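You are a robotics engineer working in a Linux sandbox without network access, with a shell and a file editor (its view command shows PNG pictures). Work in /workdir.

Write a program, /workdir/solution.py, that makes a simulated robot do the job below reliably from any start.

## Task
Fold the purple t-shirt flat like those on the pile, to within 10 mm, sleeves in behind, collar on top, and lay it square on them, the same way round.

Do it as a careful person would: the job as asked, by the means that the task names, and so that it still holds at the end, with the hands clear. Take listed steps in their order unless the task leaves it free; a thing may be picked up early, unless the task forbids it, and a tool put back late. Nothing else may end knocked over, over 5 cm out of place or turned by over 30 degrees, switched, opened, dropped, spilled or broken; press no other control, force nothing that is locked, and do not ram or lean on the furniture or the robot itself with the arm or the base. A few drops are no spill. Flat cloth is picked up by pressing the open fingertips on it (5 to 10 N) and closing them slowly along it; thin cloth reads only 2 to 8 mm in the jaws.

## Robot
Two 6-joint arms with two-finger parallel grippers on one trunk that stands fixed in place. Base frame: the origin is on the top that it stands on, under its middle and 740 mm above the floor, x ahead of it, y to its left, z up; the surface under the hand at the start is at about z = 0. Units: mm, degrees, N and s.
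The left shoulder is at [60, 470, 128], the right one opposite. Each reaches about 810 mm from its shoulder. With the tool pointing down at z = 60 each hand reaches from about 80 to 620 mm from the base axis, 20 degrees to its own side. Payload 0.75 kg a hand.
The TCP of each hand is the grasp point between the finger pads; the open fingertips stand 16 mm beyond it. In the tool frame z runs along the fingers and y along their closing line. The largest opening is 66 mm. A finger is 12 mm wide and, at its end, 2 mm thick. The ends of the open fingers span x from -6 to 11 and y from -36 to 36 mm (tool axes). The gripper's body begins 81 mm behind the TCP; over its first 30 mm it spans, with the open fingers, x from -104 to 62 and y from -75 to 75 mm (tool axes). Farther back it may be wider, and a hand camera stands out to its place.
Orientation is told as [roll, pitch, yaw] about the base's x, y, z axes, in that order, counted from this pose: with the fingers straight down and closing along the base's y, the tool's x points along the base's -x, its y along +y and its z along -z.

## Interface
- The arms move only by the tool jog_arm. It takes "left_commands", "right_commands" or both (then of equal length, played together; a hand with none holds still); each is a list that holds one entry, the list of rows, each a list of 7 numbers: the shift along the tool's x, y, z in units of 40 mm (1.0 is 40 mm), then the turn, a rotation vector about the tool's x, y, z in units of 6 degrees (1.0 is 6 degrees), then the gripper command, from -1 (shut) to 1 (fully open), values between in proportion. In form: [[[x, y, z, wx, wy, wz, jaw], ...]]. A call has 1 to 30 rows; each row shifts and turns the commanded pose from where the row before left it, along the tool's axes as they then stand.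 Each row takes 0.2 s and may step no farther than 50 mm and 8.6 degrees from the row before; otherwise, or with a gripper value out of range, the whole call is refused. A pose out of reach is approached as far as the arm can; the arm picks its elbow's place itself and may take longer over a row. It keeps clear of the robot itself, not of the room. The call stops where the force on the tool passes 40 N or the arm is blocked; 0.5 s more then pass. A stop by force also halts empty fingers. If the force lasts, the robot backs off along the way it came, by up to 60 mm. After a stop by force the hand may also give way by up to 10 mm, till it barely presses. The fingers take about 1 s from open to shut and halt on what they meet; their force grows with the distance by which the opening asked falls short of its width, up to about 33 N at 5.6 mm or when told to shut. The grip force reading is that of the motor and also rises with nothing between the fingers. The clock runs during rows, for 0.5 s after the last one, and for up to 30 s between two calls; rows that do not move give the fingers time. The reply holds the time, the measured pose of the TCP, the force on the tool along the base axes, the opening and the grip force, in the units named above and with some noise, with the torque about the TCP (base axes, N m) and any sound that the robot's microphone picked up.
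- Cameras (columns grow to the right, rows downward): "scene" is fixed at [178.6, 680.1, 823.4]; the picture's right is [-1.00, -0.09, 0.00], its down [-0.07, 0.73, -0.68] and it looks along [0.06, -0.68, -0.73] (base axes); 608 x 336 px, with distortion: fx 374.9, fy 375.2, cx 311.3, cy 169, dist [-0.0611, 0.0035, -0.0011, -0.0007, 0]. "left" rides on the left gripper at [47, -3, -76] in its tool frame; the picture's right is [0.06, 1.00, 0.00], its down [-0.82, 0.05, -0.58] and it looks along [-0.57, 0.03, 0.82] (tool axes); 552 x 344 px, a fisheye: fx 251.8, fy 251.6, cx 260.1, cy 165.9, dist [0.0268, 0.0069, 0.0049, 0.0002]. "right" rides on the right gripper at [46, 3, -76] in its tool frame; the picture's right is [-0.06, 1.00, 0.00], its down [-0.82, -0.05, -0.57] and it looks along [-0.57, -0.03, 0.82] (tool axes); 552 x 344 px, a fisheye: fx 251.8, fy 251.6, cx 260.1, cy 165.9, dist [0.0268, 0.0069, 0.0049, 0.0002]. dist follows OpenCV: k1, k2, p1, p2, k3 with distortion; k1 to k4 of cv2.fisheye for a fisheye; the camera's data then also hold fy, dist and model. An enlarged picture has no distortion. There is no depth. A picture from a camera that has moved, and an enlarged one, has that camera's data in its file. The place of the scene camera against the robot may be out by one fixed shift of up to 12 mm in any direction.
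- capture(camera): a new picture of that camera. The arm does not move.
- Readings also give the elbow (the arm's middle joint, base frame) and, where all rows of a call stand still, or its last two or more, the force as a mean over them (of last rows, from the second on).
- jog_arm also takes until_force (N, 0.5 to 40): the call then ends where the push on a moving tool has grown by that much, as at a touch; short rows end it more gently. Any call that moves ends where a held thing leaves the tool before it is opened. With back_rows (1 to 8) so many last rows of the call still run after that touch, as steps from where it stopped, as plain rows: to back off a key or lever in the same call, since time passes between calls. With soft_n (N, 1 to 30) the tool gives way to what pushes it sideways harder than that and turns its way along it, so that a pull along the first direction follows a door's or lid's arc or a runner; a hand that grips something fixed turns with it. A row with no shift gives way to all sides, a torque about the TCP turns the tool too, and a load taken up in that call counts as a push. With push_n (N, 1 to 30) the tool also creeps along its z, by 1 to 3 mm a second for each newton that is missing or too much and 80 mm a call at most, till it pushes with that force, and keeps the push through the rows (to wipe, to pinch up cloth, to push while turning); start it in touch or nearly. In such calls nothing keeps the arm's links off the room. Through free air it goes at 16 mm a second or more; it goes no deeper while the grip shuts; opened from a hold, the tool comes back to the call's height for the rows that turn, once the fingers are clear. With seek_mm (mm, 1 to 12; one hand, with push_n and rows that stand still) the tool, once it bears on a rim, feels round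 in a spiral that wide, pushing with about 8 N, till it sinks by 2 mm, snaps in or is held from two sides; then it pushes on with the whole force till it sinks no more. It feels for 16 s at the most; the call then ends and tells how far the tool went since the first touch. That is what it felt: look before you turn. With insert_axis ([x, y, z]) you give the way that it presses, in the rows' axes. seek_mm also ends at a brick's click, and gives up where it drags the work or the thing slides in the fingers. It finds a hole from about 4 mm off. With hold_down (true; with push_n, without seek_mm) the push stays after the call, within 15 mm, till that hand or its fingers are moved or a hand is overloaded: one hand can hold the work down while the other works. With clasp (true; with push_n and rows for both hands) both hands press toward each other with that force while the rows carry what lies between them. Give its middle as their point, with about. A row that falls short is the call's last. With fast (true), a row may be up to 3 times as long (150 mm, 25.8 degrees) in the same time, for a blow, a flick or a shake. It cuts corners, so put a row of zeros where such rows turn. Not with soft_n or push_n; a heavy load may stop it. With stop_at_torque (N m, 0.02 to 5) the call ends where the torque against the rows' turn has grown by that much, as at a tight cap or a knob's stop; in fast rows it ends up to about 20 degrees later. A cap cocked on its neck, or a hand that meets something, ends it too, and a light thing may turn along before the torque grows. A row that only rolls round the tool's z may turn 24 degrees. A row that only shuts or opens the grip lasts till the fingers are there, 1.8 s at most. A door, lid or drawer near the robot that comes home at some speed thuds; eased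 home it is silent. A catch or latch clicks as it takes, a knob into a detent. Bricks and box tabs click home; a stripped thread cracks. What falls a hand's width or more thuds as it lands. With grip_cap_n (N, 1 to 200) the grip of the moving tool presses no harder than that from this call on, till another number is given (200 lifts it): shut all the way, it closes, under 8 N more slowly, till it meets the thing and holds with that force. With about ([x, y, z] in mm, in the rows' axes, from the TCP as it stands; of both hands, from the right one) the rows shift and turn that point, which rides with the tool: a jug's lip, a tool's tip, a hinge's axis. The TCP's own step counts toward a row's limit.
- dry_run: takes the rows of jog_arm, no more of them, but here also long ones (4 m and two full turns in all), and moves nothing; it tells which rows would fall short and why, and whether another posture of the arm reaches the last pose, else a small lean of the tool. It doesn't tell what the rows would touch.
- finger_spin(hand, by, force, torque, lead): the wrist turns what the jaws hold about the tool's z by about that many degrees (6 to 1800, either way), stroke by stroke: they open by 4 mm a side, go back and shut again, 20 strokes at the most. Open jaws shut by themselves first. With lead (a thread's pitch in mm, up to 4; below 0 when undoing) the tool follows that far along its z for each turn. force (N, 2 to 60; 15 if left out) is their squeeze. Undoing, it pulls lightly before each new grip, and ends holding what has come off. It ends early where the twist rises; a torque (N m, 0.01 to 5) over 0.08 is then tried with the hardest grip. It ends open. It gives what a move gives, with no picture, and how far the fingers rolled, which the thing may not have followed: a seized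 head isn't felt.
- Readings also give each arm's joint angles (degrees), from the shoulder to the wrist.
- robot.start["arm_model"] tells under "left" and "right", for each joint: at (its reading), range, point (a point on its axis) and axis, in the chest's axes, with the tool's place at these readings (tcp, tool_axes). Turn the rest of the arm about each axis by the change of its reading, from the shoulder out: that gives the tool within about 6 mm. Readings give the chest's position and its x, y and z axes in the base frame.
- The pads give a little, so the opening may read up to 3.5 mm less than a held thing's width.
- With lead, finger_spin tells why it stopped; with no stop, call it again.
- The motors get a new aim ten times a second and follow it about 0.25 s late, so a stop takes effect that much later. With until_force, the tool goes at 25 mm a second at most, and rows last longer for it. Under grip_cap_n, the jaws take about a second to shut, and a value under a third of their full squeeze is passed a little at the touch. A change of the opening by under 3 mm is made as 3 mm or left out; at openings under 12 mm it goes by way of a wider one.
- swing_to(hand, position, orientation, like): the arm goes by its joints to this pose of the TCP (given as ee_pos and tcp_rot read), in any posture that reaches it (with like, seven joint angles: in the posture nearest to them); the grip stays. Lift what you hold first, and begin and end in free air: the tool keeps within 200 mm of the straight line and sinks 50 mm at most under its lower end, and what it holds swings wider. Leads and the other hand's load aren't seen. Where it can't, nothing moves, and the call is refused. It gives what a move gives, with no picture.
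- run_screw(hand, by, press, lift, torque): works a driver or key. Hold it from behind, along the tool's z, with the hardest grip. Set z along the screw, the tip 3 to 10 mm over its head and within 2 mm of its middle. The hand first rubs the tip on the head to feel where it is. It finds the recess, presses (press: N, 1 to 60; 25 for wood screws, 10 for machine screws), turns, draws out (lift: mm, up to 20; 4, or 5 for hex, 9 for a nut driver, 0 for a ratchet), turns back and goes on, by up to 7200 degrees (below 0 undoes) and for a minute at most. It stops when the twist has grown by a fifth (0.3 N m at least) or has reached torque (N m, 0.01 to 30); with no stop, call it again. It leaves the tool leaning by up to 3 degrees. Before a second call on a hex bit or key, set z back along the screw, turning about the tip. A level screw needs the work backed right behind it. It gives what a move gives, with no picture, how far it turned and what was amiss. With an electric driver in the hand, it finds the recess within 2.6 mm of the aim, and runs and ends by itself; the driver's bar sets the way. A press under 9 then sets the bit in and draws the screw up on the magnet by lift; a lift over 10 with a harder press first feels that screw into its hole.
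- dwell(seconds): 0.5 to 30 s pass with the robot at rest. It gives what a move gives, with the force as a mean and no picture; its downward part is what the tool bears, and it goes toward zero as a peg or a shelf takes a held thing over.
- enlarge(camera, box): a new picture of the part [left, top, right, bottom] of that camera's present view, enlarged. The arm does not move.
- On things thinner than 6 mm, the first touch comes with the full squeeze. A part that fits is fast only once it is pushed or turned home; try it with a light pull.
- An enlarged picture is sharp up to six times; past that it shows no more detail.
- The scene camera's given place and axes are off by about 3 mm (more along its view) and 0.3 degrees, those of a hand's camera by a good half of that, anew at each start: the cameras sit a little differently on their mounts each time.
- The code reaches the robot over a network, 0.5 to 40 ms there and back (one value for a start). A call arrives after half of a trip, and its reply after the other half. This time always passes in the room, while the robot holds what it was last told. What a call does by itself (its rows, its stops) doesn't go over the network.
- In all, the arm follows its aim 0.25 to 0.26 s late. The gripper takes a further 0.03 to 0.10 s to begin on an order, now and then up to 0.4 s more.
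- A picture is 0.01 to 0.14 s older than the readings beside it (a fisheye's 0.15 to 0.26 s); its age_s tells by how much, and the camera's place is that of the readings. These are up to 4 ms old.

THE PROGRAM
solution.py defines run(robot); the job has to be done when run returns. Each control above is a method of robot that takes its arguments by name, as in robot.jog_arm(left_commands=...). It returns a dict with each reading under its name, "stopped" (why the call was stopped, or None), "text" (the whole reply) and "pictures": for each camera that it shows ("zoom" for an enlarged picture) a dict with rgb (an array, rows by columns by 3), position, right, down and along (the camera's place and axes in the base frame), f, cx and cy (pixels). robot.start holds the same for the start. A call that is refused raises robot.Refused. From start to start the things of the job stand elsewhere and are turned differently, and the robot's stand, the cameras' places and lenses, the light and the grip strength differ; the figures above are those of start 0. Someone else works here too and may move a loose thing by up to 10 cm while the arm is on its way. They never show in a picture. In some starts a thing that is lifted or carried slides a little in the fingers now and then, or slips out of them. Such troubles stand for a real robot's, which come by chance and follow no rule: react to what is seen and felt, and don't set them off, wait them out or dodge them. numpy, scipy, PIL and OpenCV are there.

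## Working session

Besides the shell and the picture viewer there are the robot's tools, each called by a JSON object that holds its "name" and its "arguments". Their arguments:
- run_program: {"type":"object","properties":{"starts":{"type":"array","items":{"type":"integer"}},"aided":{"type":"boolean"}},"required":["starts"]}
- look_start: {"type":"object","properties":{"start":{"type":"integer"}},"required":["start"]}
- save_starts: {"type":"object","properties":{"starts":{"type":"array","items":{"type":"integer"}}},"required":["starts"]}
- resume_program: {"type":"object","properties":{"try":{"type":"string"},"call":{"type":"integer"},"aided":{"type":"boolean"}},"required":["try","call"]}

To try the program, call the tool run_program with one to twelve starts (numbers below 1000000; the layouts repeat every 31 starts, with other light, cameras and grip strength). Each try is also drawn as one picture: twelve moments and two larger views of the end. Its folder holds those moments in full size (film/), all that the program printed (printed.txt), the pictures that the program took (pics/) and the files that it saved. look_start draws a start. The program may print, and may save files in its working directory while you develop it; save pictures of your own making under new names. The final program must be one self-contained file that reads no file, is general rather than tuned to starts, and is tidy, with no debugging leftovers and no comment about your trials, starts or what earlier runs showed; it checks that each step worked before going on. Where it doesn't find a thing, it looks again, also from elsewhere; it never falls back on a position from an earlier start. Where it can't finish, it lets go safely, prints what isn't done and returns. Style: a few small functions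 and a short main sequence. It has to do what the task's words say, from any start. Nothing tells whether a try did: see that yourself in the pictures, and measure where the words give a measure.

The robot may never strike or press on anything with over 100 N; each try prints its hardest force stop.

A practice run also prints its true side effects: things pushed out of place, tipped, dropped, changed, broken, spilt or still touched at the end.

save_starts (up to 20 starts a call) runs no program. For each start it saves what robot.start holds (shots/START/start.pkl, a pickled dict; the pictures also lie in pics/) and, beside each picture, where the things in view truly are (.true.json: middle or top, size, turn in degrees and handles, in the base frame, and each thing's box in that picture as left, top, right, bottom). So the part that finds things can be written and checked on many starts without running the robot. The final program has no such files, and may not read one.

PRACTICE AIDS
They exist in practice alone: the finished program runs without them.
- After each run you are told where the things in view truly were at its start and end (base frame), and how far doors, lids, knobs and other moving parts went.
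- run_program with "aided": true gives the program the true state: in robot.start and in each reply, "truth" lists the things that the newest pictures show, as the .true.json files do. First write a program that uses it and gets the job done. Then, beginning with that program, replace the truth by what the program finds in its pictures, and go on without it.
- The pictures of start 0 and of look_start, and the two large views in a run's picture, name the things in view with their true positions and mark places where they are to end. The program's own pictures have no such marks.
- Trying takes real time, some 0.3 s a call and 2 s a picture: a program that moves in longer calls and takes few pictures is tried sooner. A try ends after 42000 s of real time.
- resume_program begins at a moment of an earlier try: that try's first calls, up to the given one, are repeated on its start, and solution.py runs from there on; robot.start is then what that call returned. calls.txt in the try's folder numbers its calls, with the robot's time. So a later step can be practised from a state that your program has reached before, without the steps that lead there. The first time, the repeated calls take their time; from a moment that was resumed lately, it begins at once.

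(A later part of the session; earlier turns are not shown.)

View /workdir/start0/pics/000_scene.png

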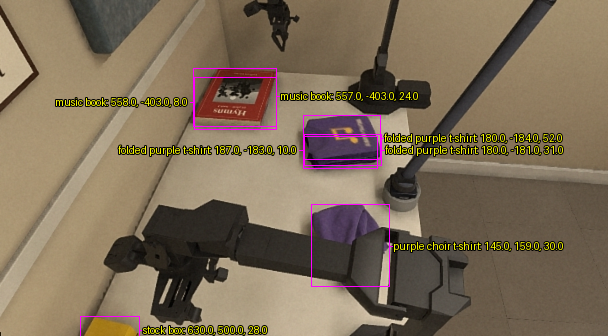

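```bash
cd /workdir/src; ls -la; cat final.sh; cat build.sh; wc -l core.py hands.py job14.py
```

```text
total 880
drwxr-xr-x 2 agent agent  4096 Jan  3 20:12 .
drwxr-xr-x 8 agent agent  4096 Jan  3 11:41 ..
-rw-r--r-- 1 agent agent   209 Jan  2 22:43 b1.py
-rw-r--r-- 1 agent agent   521 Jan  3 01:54 b2.py
-rw-r--r-- 1 agent agent   515 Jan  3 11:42 b3.py
-rw-r--r-- 1 agent agent   388 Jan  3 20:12 b4.py
-rwxr-xr-x 1 agent agent    76 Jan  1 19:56 build.sh
-rw-r--r-- 1 agent agent 27437 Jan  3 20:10 core.py
-rw-r--r-- 1 agent agent 26633 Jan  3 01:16 core10.py
-rw-r--r-- 1 agent agent 27225 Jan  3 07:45 core11.py
-rw-r--r-- 1 agent agent 27225 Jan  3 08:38 core12.py
-rw-r--r-- 1 agent agent 27342 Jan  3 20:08 core13.py
-rw-r--r-- 1 agent agent 26191 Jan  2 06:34 core7.py
-rw-r--r-- 1 agent agent 26310 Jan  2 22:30 core9.py
-rw-r--r-- 1 agent agent 22756 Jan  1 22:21 core_009.py
-rw-r--r-- 1 agent agent 24172 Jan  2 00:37 core_010.py
-rw-r--r-- 1 agent agent 24418 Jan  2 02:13 core_011.py
-rw-r--r-- 1 agent agent 24580 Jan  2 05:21 core_016.py
-rw-r--r-- 1 agent agent  6491 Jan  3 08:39 dbg.py
-rwxr-xr-x 1 agent agent    94 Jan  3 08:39 final.sh
-rw-r--r-- 1 agent agent 11097 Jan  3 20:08 hands.py
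-rw-r--r-- 1 agent agent 10483 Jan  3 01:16 hands10.py
-rw-r--r-- 1 agent agent 10522 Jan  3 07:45 hands11.py
-rw-r--r-- 1 agent agent 11003 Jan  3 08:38 hands12.py
-rw-r--r-- 1 agent agent 11013 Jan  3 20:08 hands13.py
-rw-r--r-- 1 agent agent  9954 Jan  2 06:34 hands7.py
-rw-r--r-- 1 agent agent 10577 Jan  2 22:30 hands9.py
-rw-r--r-- 1 agent agent  8909 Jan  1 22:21 hands_009.py
-rw-r--r-- 1 agent agent  9507 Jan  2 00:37 hands_010.py
-rw-r--r-- 1 agent agent  9330 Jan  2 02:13 hands_011.py
-rw-r--r-- 1 agent agent  9878 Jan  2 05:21 hands_016.py
-rw-r--r-- 1 agent agent  7143 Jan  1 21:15 hands_old.py
-rw-r--r-- 1 agent agent 15276 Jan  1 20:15 job1.py
-rw-r--r-- 1 agent agent 25693 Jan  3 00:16 job10.py
-rw-r--r-- 1 agent agent 26619 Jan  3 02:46 job11.py
-rw-r--r-- 1 agent agent 27902 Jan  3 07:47 job12.py
-rw-r--r-- 1 agent agent 29645 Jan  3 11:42 job13.py
-rw-r--r-- 1 agent agent 30320 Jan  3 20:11 job14.py
-rw-r--r-- 1 agent agent 17387 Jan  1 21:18 job2.py
-rw-r--r-- 1 agent agent 20245 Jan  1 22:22 job3.py
-rw-r--r-- 1 agent agent 20337 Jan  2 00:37 job4.py
-rw-r--r-- 1 agent agent 21313 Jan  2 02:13 job5.py
-rw-r--r-- 1 agent agent 23401 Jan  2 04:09 job6.py
-rw-r--r-- 1 agent agent 24013 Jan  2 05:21 job7.py
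-rw-r--r-- 1 agent agent 25411 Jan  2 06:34 job8.py
-rw-r--r-- 1 agent agent 27025 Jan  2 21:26 job9.py
-rw-r--r-- 1 agent agent    34 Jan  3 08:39 m1.py
-rw-r--r-- 1 agent agent  1028 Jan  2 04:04 probe.py
-rw-r--r-- 1 agent agent   170 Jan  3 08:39 sub.py
-rw-r--r-- 1 agent agent  1083 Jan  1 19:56 x1.py
-rw-r--r-- 1 agent agent  1159 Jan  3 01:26 x10.py
-rw-r--r-- 1 agent agent   456 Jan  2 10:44 x2.py
-rw-r--r-- 1 agent agent  1355 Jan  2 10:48 x3.py
-rw-r--r-- 1 agent agent   533 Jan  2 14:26 x4.py
-rw-r--r-- 1 agent agent   309 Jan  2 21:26 x5.py
-rw-r--r-- 1 agent agent  1627 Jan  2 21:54 x6.py
-rw-r--r-- 1 agent agent   388 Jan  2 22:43 x7.py
-rw-r--r-- 1 agent agent   346 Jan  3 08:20 x8.py
-rw-r--r-- 1 agent agent   326 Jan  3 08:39 x9.py
#!/bin/bash
cd /workdir/src; cat core.py hands.py $1 | grep -v '# DBG' > /workdir/solution.py
#!/bin/bash
cd /workdir/src; cat core.py "$@" dbg.py > /workdir/solution.py
  542 core.py
  206 hands.py
  538 job14.py
 1286 total
```

```bash
cd /workdir/src; cat job14.py
```

```text
# ---------------------------------------------------------------- the job

ROPE_LAID = np.array([[255, 0], [150, 280], [-150, 280], [-255, 0]])
ROPE_X, ROPE_VIEW = 345, np.array([57, 26, 45, 4, 98, -21])
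PRINT = np.array([[0, -18], [-38, -75.5], [38, -73.5]])
LAYING = ((139, 230, 0), (132, 203, 5), (83, 173, 10), (18, 126, 18), (-36, 73, 25), (-66, 36, 30), (-81, 19, 35))
SLEEVE_CREASE, SLEEVE_AIM, CORNER_CREASE, HEM_SHORT = 89, 278, 66, 15
GRIP_INSET, GRIP_DEPTH, FOLD_THICKNESS = 23, 33, 5.7
PATIENCE, ATTEMPTS = 38000, 24


def print_frame(marks):
    """The frame of a folded shirt whose print has these marks."""
    own, seen = ((points - points.mean(0)) @ [1, 1j] for points in (PRINT, marks[:, :2]))
    angle = 90 + np.angle(np.vdot(own, seen), deg=True)
    return Frame(Frame(marks[:, :2].mean(0), angle).world(-PRINT.mean(0)), angle)


def abreast(way):
    """Both hands' paths from waypoints.

    These hold x, y and z of the hands' middle, the bearing to the left one, their distance,
    and how far their fingers tilt toward each other and ahead.
    """
    middle, (z, course, width, inward, ahead) = spaced(way)[:, :2], spaced(way).T[2:, :, None]
    left, front = toward(course[:, 0]), toward(course[:, 0] - 90)
    return {h: np.hstack([middle + SIDE[h] * width / 2 * left, z, course - way[0][3], ahead * front - SIDE[h] * inward * left])
            for h in HANDS}


def waypoint(frame, v, z, width, *tilts):
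    """Hands abreast across a garment's frame, whichever way it points."""
    return np.array([*frame.world([0, v]), z, 90 + wrap(frame.angle, 180), width, *tilts])


def lifted(grips, height):
    """The waypoint of hands that hold these two points at that height."""
    span = grips["left"] - grips["right"]
    return np.array([*(grips["left"] - span / 2), height, bearing(span), norm(span)])


def cramped(points):
    """Whether any of these points lies too near the left arm's foot for its hand."""
    return (norm(points - SHOULDER["left"][:2]) < 178).any()


def fold_end(points, side):
    """Where its fold ends on that side, from the points (u, v) of a folded shirt."""
    u, v = points.T
    edge = side * (side * u)[v < v.min() + 45].max()
    return np.array([edge, v[abs(u - edge + side * 25) < 8].min(initial=v.max())])


class Job:
    def __init__(self, robot):
        self.arms = Arms(robot)
        self.eyes, self.hands = Eyes(self.arms), Hands(self.arms)
        self.began, self.steps, self.misses = time.time(), [], 0
        self.mishaps = (Trouble, robot.Refused, ValueError, IndexError)

    def time_left(self):
        return self.began + PATIENCE - time.time()

    # ------------------------------------------------------------ looking

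    def find_pile(self):
        """Finds the pile by its print, and calibrates both arms on that."""
        for hand in ("right", "left", "right", "right"):
            try:
                half = grid(np.linspace(0, 520, 7), np.linspace(-460, 0, 6))
                pictures = self.eyes.cover(hand, at_height(half, 0), (450, 620))
                note = self.eyes.chart(pictures, (-300, -600), (700, 30), 50).note()
                if note is None:
                    raise Trouble("no print is in view")
                marks = self.eyes.calibrate(np.append(note, 50))
                self.arms.pile, self.arms.pile_top = print_frame(marks), marks[:, 2].mean() + 3
                print("pile", self.arms.pile, marks[:, 2], SPY.thing("folded"))  # DBG
                return
            except self.mishaps as trouble:
                print("Looking for the pile again:", trouble)
        raise Lost("no pile stands on the right, and only the left has room for folding")

    def edge_pictures(self, frame, height, leans):
        """Pictures of each edge of a folded shirt, from above that edge and, with a lean, from across the shirt."""
        hand, views = "right" if frame.origin[1] < 0 else "left", []
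        for out, along in (([0, 115], [95, 0]), ([95, 0], [0, 115]), ([0, -115], [95, 0]), ([-95, 0], [0, 115])):
            for lean in leans:
                points = frame.world(grid([0.2 - lean, 0.2, 1, 1.3], [-1.1, -0.5, 0, 0.5, 1.1]) @ [out, along])
                place = frame.world(np.multiply(out, 1 - 3 * lean))
                views.append(self.eyes.view_from(hand, at_height(points, height), np.append(place, height + 300)))
        pictures = self.eyes.take(hand, views)
        _pickle.dump([(p.hand, p.joints, p.rgb) for p in pictures], open(f"p{SPY.charts + 1:02d}.pkl", "wb"))  # DBG
        return pictures

    def find_pile_again(self):
        """Takes the pile's present place from its print, looking more widely if that is not where it was."""
        arms = self.arms
        for _ in range(3):
            pictures = self.edge_pictures(arms.pile, arms.pile_top + 10, [1])
            marks = self.eyes.find_print(pictures, np.append(arms.pile.world(PRINT[0]), arms.pile_top - 3))
            if marks is not None:
                arms.pile = print_frame(marks)
                print("pile", self.arms.pile, marks[:, 2], SPY.thing("folded"))  # DBG
                return
            around = at_height(arms.pile.world(grid(*[np.linspace(-170, 170, 5)] * 2)), arms.pile_top)
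            pictures = self.eyes.cover("right", around, (380, 550))
            note = self.eyes.chart(pictures, arms.pile.origin - 200, arms.pile.origin + 200, arms.pile_top).note()
            if note is not None:
                arms.pile = Frame(Frame(note, arms.pile.angle).world(-PRINT[0]), arms.pile.angle)
        raise Trouble("the print on the pile is not in view")

    def site(self, outline, x, y, angle):
        """The frame at x, y or farther left in which that outline lies clear of the pile."""
        frames = [Frame(np.array([x, left], float), angle) for left in range(y, 300, 5)]
        return min(frames, key=lambda frame: self.arms.over_pile(frame.world(trace(outline, 10)[0]), 20).sum())

    def choose_bench(self):
        self.bench, self.rope_site = self.site(PATTERN, 505, 95, 160), self.site(ROPE_LAID, 445, 145, 180)
        corners = self.arms.pile.world(FOLDED / 2 * grid((-1, 1), (-1, 1)))
        self.rope_start = max(-20, (corners[:, 1] + 45 - np.maximum(0, 260 - corners[:, 0])).max())
        print("bench", self.bench, self.rope_site, self.rope_start)  # DBG

    def look(self, points, before=None):
        """The shirt, looked for round `points` and from there on as far as it goes."""
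        pictures = []
        for _ in range(3):
            pictures += self.eyes.cover("left", at_height(points, 0), (430, 600), most=3)
            chart = self.eyes.chart(pictures, (-100, -350), (720, 800), 3)
            shirt = Shirt(chart, before)
            points = shirt.edge + 16 * toward(shirt.normals)
            points = points[(chart.at(chart.seen, points) == 0) & ~self.arms.over_pile(points, 60)]
            if len(points) < 3:
                break
        show(chart, who(), lines=[shirt.place(OUTLINE)]); before and profile(shirt)  # DBG
        print("shirt", len(pictures), shirt.place([0, 0]), "angle %.0f shear %.0f" % (shirt.course([0, 0], [0, 425]), shirt.shear()), "area", shirt.area, "neck %.2f sh %.2f %.2f hem %.2f sides %.2f %.2f all %.2f" % (shirt.fit(NECK), shirt.fit(SHOULDERS, -1), shirt.fit(SHOULDERS, 1), shirt.fit(HEM), shirt.fit(SIDES, -1), shirt.fit(SIDES, 1), shirt.fits.mean()), "sleeves %.2f %.2f" % (shirt.fit(SLEEVES, -1), shirt.fit(SLEEVES, 1)), shirt.face_up())  # DBG
        save(self)  # DBG
        return shirt

    def look_bench(self, before=None):
        return self.look(self.bench.world(grid(np.linspace(-230, 230, 7), np.linspace(-20, 450, 6))), before)

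    def look_round(self):
        return self.look(grid(np.linspace(130, 570, 6), self.rope_start + np.linspace(-40, 600, 7)))

    # ------------------------------------------------------------ unfolding

    def tip(self, shirt, score, inset=22, room=45):
        """A pinch just inside the free point of the edge with the best score, and the bearing from it inward."""
        crowded = self.arms.over_pile(shirt.edge, room) | (norm(shirt.edge) < 2.5 * room)
        end = shirt.edge[np.argmax(score - 1e4 * crowded)]
        inward = bearing(shirt.points[norm(shirt.points - end) < 45].mean(0) - end)
        return end + inset * toward(inward), inward

    def drag_out(self, hand, grip, line, length, travel, height, level=0, meanwhile=()):
        """One hand hangs the shirt from one point and lowers it sideways, so that it trails on the table."""
        start = [ROPE_X, self.rope_start]
        self.rope_end = np.add(start, [0, travel])
        lift = [*self.arms.pile.origin, 400] if level else [*grip, 170]
        way = [[*grip, level], lift, [*start, length + 80], [*start, length + 20], [*self.rope_end, max(height, length + 20 - travel)],
               [*self.rope_end, height]]
        self.hands.carry({hand: Move(grip, line, spaced(way), 44 if level else 60, 0.25, 2, level)}, meanwhile)

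    def loosen(self, shirt):
        """Draws the heap out, so that a corner trails behind."""
        self.drag_out("left", *self.tip(shirt, shirt.edge @ toward(120 + 50 * self.steps.count("loosen")), 35), 400, 510, 25)
        return self.let_trail()

    def let_trail(self):
        self.hands.release(90)
        shirt = self.look_round()
        shirt.drawn_from = self.rope_end
        return shirt

    def stretch(self, start, hang, widest):
        """Both hands go from the waypoint `start` to `hang`, and apart till the cloth is taut; gives their distance."""
        width, lag = hang[4], 4
        self.hands.follow(abreast([start, start + [0, 0, 120, 0, 0], hang - [0, 0, 0, 0, 25], hang]))
        while True:
            short = width - norm(np.subtract(*(self.arms.tip(h, self.hands.contact[h]) for h in HANDS)))
            print("stretch", width, width - short)  # DBG
            if short > lag + 4.5 or width > widest - 12:
                return width - max(0, short - 8)
            way = [[*hang[:4], w] for w in (width, min(width + 30, widest))]
            self.hands.follow(abreast(way), step=12)
            width, lag = way[1][4], min(lag, short)

    def lay(self, start, hang, widest, frame, way, stroke):
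        """Both hands hang up what they hold, stretch it and lay it down along the frame's (v, z) waypoints."""
        width = self.stretch(start, hang, widest)
        snap("hang", "scene")  # DBG
        direction = frame.angle + 180 * (way[-1][0] < way[0][0])
        self.hands.follow(abreast([[*hang[:4], width]] + [waypoint(frame, v, z, width) for v, z in way]), 42)
        snap("laid", "scene")  # DBG
        self.hands.release(direction, stroke)

    def first_corner(self, shirt):
        """Scores for the points of the edge: the best is the one to hang the shirt by."""
        edge = shirt.edge
        if shirt.drawn_from is not None:
            return norm(edge - shirt.drawn_from)
        if self.shows_shoulders(shirt):
            return -norm(edge - shirt.place([-247 if shirt.face_up() else 247, 322]))
        bluntness = cKDTree(shirt.points).query_ball_point(edge, 50, return_length=True)
        if self.steps[-1:] == ["lay_by_corners"]:
            return -2.7 * edge[:, 0] - bluntness
        return (-0.6 if shirt.face_up() else 0.3) * edge[:, 1] - bluntness

    def lay_by_corners(self, shirt):
        """Hangs the shirt by a corner, takes the corner that trails as well and lays out what hangs between them."""
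        grip, inward = self.tip(shirt, self.first_corner(shirt))
        self.drag_out("left", grip, inward + 90, 505, 425, 125, meanwhile={"right": [REST["right"], ROPE_VIEW]})
        rope = Shirt(self.eyes.chart(self.eyes.take("right", [ROPE_VIEW]), (100, -200), (600, 480), 5))
        show(rope.chart, "rope")  # DBG
        grip, inward = self.tip(rope, norm(rope.edge - self.rope_end), 18)
        if norm(grip - SHOULDER["right"][:2]) > 700:
            return self.let_trail()
        start = lifted({"left": self.rope_end, "right": grip}, 50)
        hang = waypoint(self.rope_site, 245, 340, min(start[4] + 85, 505))
        self.hands.pinch({"right": Move(grip, inward + 90, abreast([start, hang])["right"], opening=60, anchored=0.25, slack=2)})
        self.lay(start, hang, min(start[4] + 150, 515), self.rope_site, ((300, 300), (45, 55), (20, 12)), 0)
        return self.look_round()

    def pair(self, shirt, points):
        """These two points, at u < 0 and u > 0, for the two hands; None if they lack room or the shirt would end face up."""
        collar_near = points[1][1] > points[0][1]
        if cramped(points) or (shirt.face_up() or shirt.fits.mean() > 0.8) and shirt.face_up() == collar_near:
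            return None
        return dict(zip(HANDS, points[::-1] if collar_near else points))

    def shows_shoulders(self, shirt):
        return shirt.fit(NECK) > 0.45 and shirt.fit(SHOULDERS) > 0.55 and shirt.area > 60000 or shirt.fits.mean() > 0.65

    def shoulder_grips(self, shirt, u):
        distance, near = shirt.tree.query(shirt.place([[-u, 443 - 0.4 * u], [u, 443 - 0.4 * u]]))
        if self.shows_shoulders(shirt) and distance.max() < 45:
            return self.pair(shirt, shirt.edge[near] - 30 * toward(shirt.course([0, 300], [0, 425])))

    def hem_grips(self, shirt):
        if shirt.fit(HEM) > 0.6 and min(shirt.fit(SIDES, s) for s in (-1, 1)) > 0.5 and shirt.area > 70000:
            hem = OUTLINE[HEM & shirt.fits, 0]
            return self.pair(shirt, shirt.place([[hem.min() + 10, 28], [hem.max() - 10, 28]]))

    def take(self, grips, line, hang, slack):
        start = lifted(grips, 0)
        paths = abreast([start, hang])
        self.hands.pinch({h: Move(grips[h], line, paths[h], slack=slack) for h in HANDS})
        return start

    def grip_width(self):
        return 135 if self.steps[-1:] == ["lay_by_shoulders"] else 165

    def lay_by_shoulders(self, shirt):
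        u = self.grip_width()
        grips, end = self.shoulder_grips(shirt, u), 408 - 0.4 * u
        width = np.clip(norm(grips["left"] - grips["right"]), 2 * u + 5, 2 * u + 40)
        hang = waypoint(Frame(self.bench.world([0, -42]), self.bench.angle + 5), 0, end + 90, width)
        start = self.take(grips, shirt.course([0, 300], [0, 425]), hang, 0.7)
        way = ((-30, end + 17), (45, end - 25), (130, end - 80), (200, end - 147), (end - 55, 95), (end - 13, 40), (end, 12))
        self.lay(start, hang, 2 * u + 40, self.bench, way, 15)
        return self.smooth(self.look_bench())

    def smooth(self, shirt):
        """Strokes the shoulders outward."""
        if shirt.face_up() or shirt.area < 120000 or not self.shows_shoulders(shirt):
            return shirt
        for side in (-1, 1):
            edge = shirt.edge[shirt.tree.query(shirt.place([side * 105, 401]))[1]]
            out = toward(shirt.course([0, 0], [0, 425]) - 20 * side)
            try:
                if not cramped(edge + 20 * out):
                    self.hands.slide("left", edge - 15 * out, edge + 7 * out)
< truncated lines 274-281 >
... 100], [0, 0]), hang, 0.5)
        self.lay(start, hang, hang[4], self.bench, ((470, 455), (53, 55), (28, 12)), 25)
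        return self.look_bench()

    def is_flat(self, shirt):
        ease = np.interp(self.steps.count("lay_by_shoulders"), [1, 5], [0, 1])
        body = min(shirt.fit(HEM), shirt.fit(NECK | SHOULDERS), shirt.fit(SIDES, -1), shirt.fit(SIDES, 1))
        sleeves = min(shirt.fit(SLEEVES, side) for side in (-1, 1))
        askew = abs(wrap(shirt.course([0, 0], [0, 425]) - self.bench.angle))
        return (body > 0.7 and sleeves >= 0.3 * (1 - ease) and shirt.area > 135000 - 2700 * ease and not shirt.face_up()
                and askew < 14 and abs(shirt.shear()) < 6 + ease and norm(shirt.place([0, 0]) - self.bench.origin) < 55)

    def next_step(self, shirt):
        if shirt.drawn_from is None:
            if self.steps[-4:].count("mishap") > 1 and self.steps[-1] == "mishap":
                return self.loosen
            if self.shoulder_grips(shirt, self.grip_width()) and self.steps[-2:] != ["lay_by_shoulders"] * 2:
                return self.lay_by_shoulders
            if self.hem_grips(shirt) and not {"lay_by_hem", "lay_by_shoulders"} & set(self.steps[-1:]):
                return self.lay_by_hem
            stuck = self.steps[-4:] == ["lay_by_corners"] * 4 and not self.shows_shoulders(shirt)
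            if stuck or shirt.area < (42000 if self.steps else 70000):
                return self.loosen
        return self.lay_by_corners

    def unfold(self, shirt):
        """Lays the shirt out again and again, till it lies flat and face down on the bench."""
        self.steps = []
        while len(self.steps) < 30 and self.time_left() > 0:
            step = self.next_step(shirt)
            clock()  # DBG
            try:
                shirt = step(shirt)
                self.steps.append(step.__name__)
            except self.mishaps as trouble:
                self.steps += [step.__name__, "mishap"]
                self.recover(trouble)
                shirt = self.find_shirt()
            if self.is_flat(shirt):
                return shirt
        raise Trouble("the shirt did not come flat")

    def recover(self, trouble=None):
        """Lays down what is held, clear of the pile, lets go and raises both hands."""
        if trouble:
            print("Letting go:", trouble)
            isinstance(trouble, Trouble) or _tb.print_exc(file=_sys.stdout)  # DBG
        arms = self.arms
        arms.queue, arms.holding = [], set()
        carrying = [h for h in HANDS if arms.opening[h] == 0 and arms.holds(h) and arms.tip(h)[2] > 70][:1]
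        for hand in sorted(HANDS, key=carrying.count):
            try:
                if hand in carrying:
                    tip, y = arms.tip(hand), self.rope_start + 60
                    height = max(tip[2], 480 * (tip[1] < y))
                    self.hands.follow({hand: spaced([tip, [*tip[:2], height], [ROPE_X, y, height], [ROPE_X, y + 250 * (hand == "left"), 50]])})
                out = (arms.tip(hand) - SHOULDER[hand])[:2]
                away = 0.4 * out if norm(out) < 220 else np.array([0, 30 * SIDE[hand]])
                arms.plan({hand: [self.hands.shifted(hand, arms.aim(hand), [*away / 4, 12])]}, {hand: OPEN}, rows=3)
                arms.plan({hand: [self.hands.shifted(hand, arms.aim(hand), [*away, max(5, 200 - arms.tip(hand)[2])])]})
                arms.plan({hand: arms.others_away({})[hand]})
                arms.play()
            except self.mishaps as hitch:
                print(f"The {hand} hand stopped on its way back:", hitch)

    # ------------------------------------------------------------ folding

    def arc(self, grip, target, line, top, end, opening, **how):
        """The move that turns the cloth at `grip` over to `target`, rising by `top` of a half circle.

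        Where the pile leaves no room for the fingers, they pinch nearer to the crease.
        """
        insets = np.arange(0, 50, 2)[:, None] * toward(line)
        inset = insets[np.argmin(self.arms.over_pile(grip + opening / 2 * toward(line) - insets, opening / 2 + 12))]
        grip, target = grip - inset, target + inset
        part, way, span = np.linspace(0, 1, 7)[1:], toward(bearing(target - grip)), norm(target - grip)
        xy = grip + way * span * (0.5 * part + 0.25 - 0.25 * np.cos(np.pi * part))[:, None]
        z = top * span / 2 * np.sin(np.pi * part) + end * part
        return Move(grip, line, np.column_stack([xy, z, 0 * part, -28 * np.outer(part, way)]), opening, **how)

    def flip(self, moves, stroke):
        self.hands.carry(moves)
        self.hands.release(bearing(moves["left"].path[-1, :2] - moves["left"].grip), stroke)

    def fold_sleeve(self, shirt, side):
        crease, u = SLEEVE_CREASE, shirt.reach(side, [295])[0] - 26
        if side > 0:
            crease += np.clip(crease - 9 - shirt.reach(-1, range(230, 390, 10)).mean(), -7, 5)
        grip, target = shirt.place([[side * u, 295], [side * (2 * crease - u), SLEEVE_AIM]])
        self.flip({"left": self.arc(grip, target, shirt.course([0, 295], [side * 100, 295]), 0.8, 19, 40)}, 5)
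        return self.look_bench(shirt)

    def fold_corner(self, shirt, side):
        across, along = shirt.course([0, 20], [side * 100, 20]), shirt.course([0, 0], [0, 100])
        grip = self.tip(shirt, shirt.edge @ (toward(across) - 0.8 * toward(along)), 30, room=0)[0]
        target = shirt.place([side * (2 * CORNER_CREASE - 136), 20])
        self.flip({"left": self.arc(grip, target, across, 1, 21 + 4 * side, 46)}, 6)
        return self.look_bench(shirt)

    def fold_half(self, shirt):
        left, right = shirt.covered(np.arange(-130, 131), [25])[[-1, 0], 0]
        middle = (shirt.reach(1, range(320, 390, 10)) - shirt.reach(-1, range(320, 390, 10))).mean() / 2
        neck = shirt.covered([0], np.arange(300, 470))[-1, 1]
        half, moves = max(34, (left - right) / 2 - 20), {}
        for hand in HANDS:
            u = (left + right) / 2 + SIDE[hand] * half
            hem = shirt.covered([u], np.arange(-30, 100))[0, 1]
            grip, target = shirt.place([[u, hem + 30], [middle + SIDE[hand] * 1.08 * half, neck - hem - 30 - HEM_SHORT]])
            moves[hand] = self.arc(grip, target, shirt.course([0, 100], [0, 0]), 0.85, 29, 44, slack=0.5, level=2)
        print("half", left, right, middle, neck, hem)  # DBG
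        self.flip(moves, 8)
        return shirt

    def find_package(self, shirt):
        """The frame along the middle of the folded shirt, from its fold on, its width at the fold and its length."""
        rough = Frame(shirt.place([0, 320]), shirt.course([0, 215], [0, 425]))
        pictures = self.edge_pictures(rough, 12, [0])
        points = self.eyes.section(pictures, rough.origin, 12)
        if not 6000 < len(points) < 12000:
            raise Trouble("the shirt did not stay folded")
        u, v = rough.local(points).T
        slope, offset = np.polyfit(*(c[abs(v - v.min() - 95) < 70] for c in (v, u)), 1)
        frame = Frame(rough.world([offset, 0]), rough.angle - np.degrees(slope))
        right, left = (fold_end(frame.local(points), side) for side in (-1, 1))
        u, v = frame.local(points).T
        width, fold = left[0] - right[0], (left[1] + right[1]) / 2
        show(self.eyes.chart(pictures, rough.origin - 220, rough.origin + 220, 12), "package", lines=[frame.world([[0, fold], [0, v.max()]])])  # DBG
        print("package", len(points), "turn %.1f width %.0f %.0f length %.0f" % (-np.degrees(slope), width, np.ptp(u), v.max() - fold), "neck", frame.local(np.array(SPY.thing("choir")["neck"][:2])) - [0, fold] if SPY.truth else "")  # DBG
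        save(self)  # DBG
        return Frame(frame.world([0, fold]), frame.angle), width, v.max() - fold, self.disagreement(frame, right)

    def disagreement(self, frame, end):
        """How far from `end` the right hand's own camera finds that end of the fold."""
        corner = frame.world(end)
        view = self.eyes.view_from("right", at_height(corner + grid(*[(-55, 0, 55)] * 2), 12), np.append(corner, 290))
        chart = self.eyes.chart(self.eyes.take("right", [view]), corner - 80, corner + 80, 12)
        show(chart, "endr", lines=[frame.world(end + [[0, 60], [0, 0], [60, 0]])])  # DBG
        points = chart.xy[largest(ndimage.binary_opening(chart.cloth))]
        shift = frame.world(fold_end(frame.local(points), -1)) - corner if len(points) > 500 else np.full(2, np.inf)
        print("disagreement", shift, "ends", end)  # DBG
        if norm(shift) > 35:
            raise Missed("the hands do not agree where the fold is")
        return shift

    def transfer(self, shirt):
        """Both hands take the folded shirt by its fold and lay it on the pile, which turns it face up."""
        frame, width, length, shift = self.find_package(shirt)
        pile, top, width = self.arms.pile, self.arms.pile_top, max(105, width - 2 * GRIP_INSET - 16 * self.misses)
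        starts = grid([-width / 2], range(60, 140))
        far = starts[norm(at_height(pile.world(starts), top + 215) - SHOULDER["left"]) < 803, 1].max(initial=60)
        up = [waypoint(frame, v, z, width, 25, lean) for v, z, lean in ((GRIP_DEPTH, 0, -35), (70, 148, -15), (105, top + 230, 0))]
        down = [waypoint(pile, min(v + (207 - length) / 2, far), top + z, width + 6, 25, lean) for v, z, lean in LAYING]
        paths = abreast(up + down)
        grips = {"left": frame.world([width / 2, GRIP_DEPTH]), "right": frame.world([-width / 2, GRIP_DEPTH]) + shift}
        self.hands.pinch({h: Move(grips[h], frame.angle + 180, paths[h], 56, slack=0.5, level=2, slant=35) for h in HANDS})
        if min(self.arms.reply[h + "_finger_gap"] for h in HANDS) < FOLD_THICKNESS - self.misses:
            self.hands.release(frame.angle + 180, 12)
            raise Missed("a hand has not got all layers")
        self.hands.follow(abreast(up + down[:1]))
        snap("hang", *HANDS); peek([*pile.origin, 160])  # DBG
        self.hands.follow(abreast(down))
        self.hands.release(pile.angle + 180, 12)

    def retry(self, step, shirt, *what):
        self.misses = 0
        while self.misses < 3:
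            try:
                return step(shirt, *what)
            except Missed as trouble:
                self.misses += 1
                self.recover(trouble)
                shirt = self.look_bench(shirt)
        raise Trouble("the cloth could not be pinched")

    def fold(self, shirt):
        for side in (-1, 1):
            for step in (self.fold_sleeve, self.fold_corner):
                shirt = self.retry(step, shirt, side)
            if shirt.reach(side, range(40, 390, 10)).max() > 125:
                raise Trouble("a side did not stay folded")
        shirt = self.retry(self.fold_half, shirt)
        self.find_pile_again()
        save(self)  # DBG
        self.retry(self.transfer, shirt)

    # ------------------------------------------------------------ checking

    def inspect(self):
        """The errors of the shirt on the pile by name, each as a share of what is allowed."""
        pile, top = self.arms.pile, self.arms.pile_top
        pictures = self.edge_pictures(pile, top + 10, [0, 1])
        foot, body = (pile.local(self.eyes.section(pictures, pile.origin, top + z)) for z in (2, 13))
        marks = self.eyes.find_print(pictures, np.append(pile.origin, top + 22))
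        show(self.eyes.chart(pictures, pile.origin - 220, pile.origin + 220, top + 14), "end", lines=[pile.world(FOLDED / 2 * [[1, 1], [1, -1], [-1, -1], [-1, 1]])])  # DBG
        save(self)  # DBG
        if marks is None or len(body) < 3000 or marks[:, 2].mean() < top + 6:
            print("JUDGE no print", len(body))  # DBG
            return {"front on top": np.inf}
        chest, ways = print_frame(marks), np.array([[-1, 1, 0], [0, 0, -1]])
        foot_edges, body_edges = (foot @ ways).max(0), (body @ ways).max(0)
        left, right, near = np.where(foot_edges > FOLDED @ abs(ways) / 2 + 2, foot_edges, body_edges + 2)
        collar, far = pile.local(chest.world([0, 101]))
        fill = ConvexHull(body).volume / np.prod(np.ptp(body, axis=0))
        print("JUDGE foot", foot_edges, "body", body_edges, "far %.0f collar %.0f turn %.1f fill %.3f" % (far, collar, wrap(chest.angle - pile.angle), fill), "z", marks[:, 2] - top)  # DBG
        return {"width": abs(left + right - 2 - FOLDED[0]) / 7, "length": abs(near + far - 4 - FOLDED[1]) / 7,
                "place": max(abs(left - right), abs(near - far)) / 18, "squareness": (1 - fill) / 0.11,
                "height": (marks[:, 2].mean() - top) / 35, "collar": abs(collar + (left - right) / 2) / 20,
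                "turn": abs(wrap(chest.angle - pile.angle)) / 8}

    def take_back(self, u, v, level):
        """The right hand takes the shirt off the pile by that place and draws it out on the table."""
        pile = self.arms.pile
        self.drag_out("right", pile.world([u, v]), pile.angle, 480, 230 - self.rope_start, 60, self.arms.pile_top + level)
        self.hands.release(90)

    def find_shirt(self):
        """The shirt on the table; it is fetched from the pile if the table shows too little of it."""
        for place in (None, (50, 55, 13), (50, 50, 7), (0, 0, 7), (-50, 40, 7), (50, -60, 5), (-50, -60, 5), (0, 70, 3)):
            try:
                if place:
                    self.take_back(*place)
                shirt = self.look_round()
                if shirt.area > 18000 or not self.arms.over_pile(shirt.edge, 50).any():
                    return shirt
            except self.mishaps as trouble:
                self.recover(trouble)
        raise Lost("the shirt was not found")

    def attempt(self):
        """Folds the shirt and lays it on the pile; gives the errors of the result."""
        self.choose_bench()
        try:
            self.fold(self.unfold(self.find_shirt()))
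            return self.inspect()
        except self.mishaps as trouble:
            self.recover(trouble)
            return {"folding it and laying it on the pile": np.inf}

    def work(self):
        """Tries till the shirt lies well, asking less as the time for better tries runs out; gives what is amiss."""
        for count in range(1, ATTEMPTS + 1):
            errors = self.attempt()
            print(f"Attempt {count}, errors as shares of what is allowed:", {k: round(float(e), 2) for k, e in errors.items()})
            left = min(ATTEMPTS - count, count * self.time_left() / (time.time() - self.began))
            if max(errors.values()) < np.interp(left, [1, 1.2, 3, 6], [9, 1.45, 1.25, 1]) or left <= 0:
                break
        return [name for name, error in errors.items() if error > 1.3]


def run(robot):
    job = Job(robot)
    try:
        job.find_pile()
        faults = job.work()
    except Lost as lost:
        faults = [f"folding it and laying it on the pile ({lost})"]
    job.recover()
    print("Not done for the shirt: " + ", ".join(faults) if faults else "The shirt lies folded on the pile.")
```

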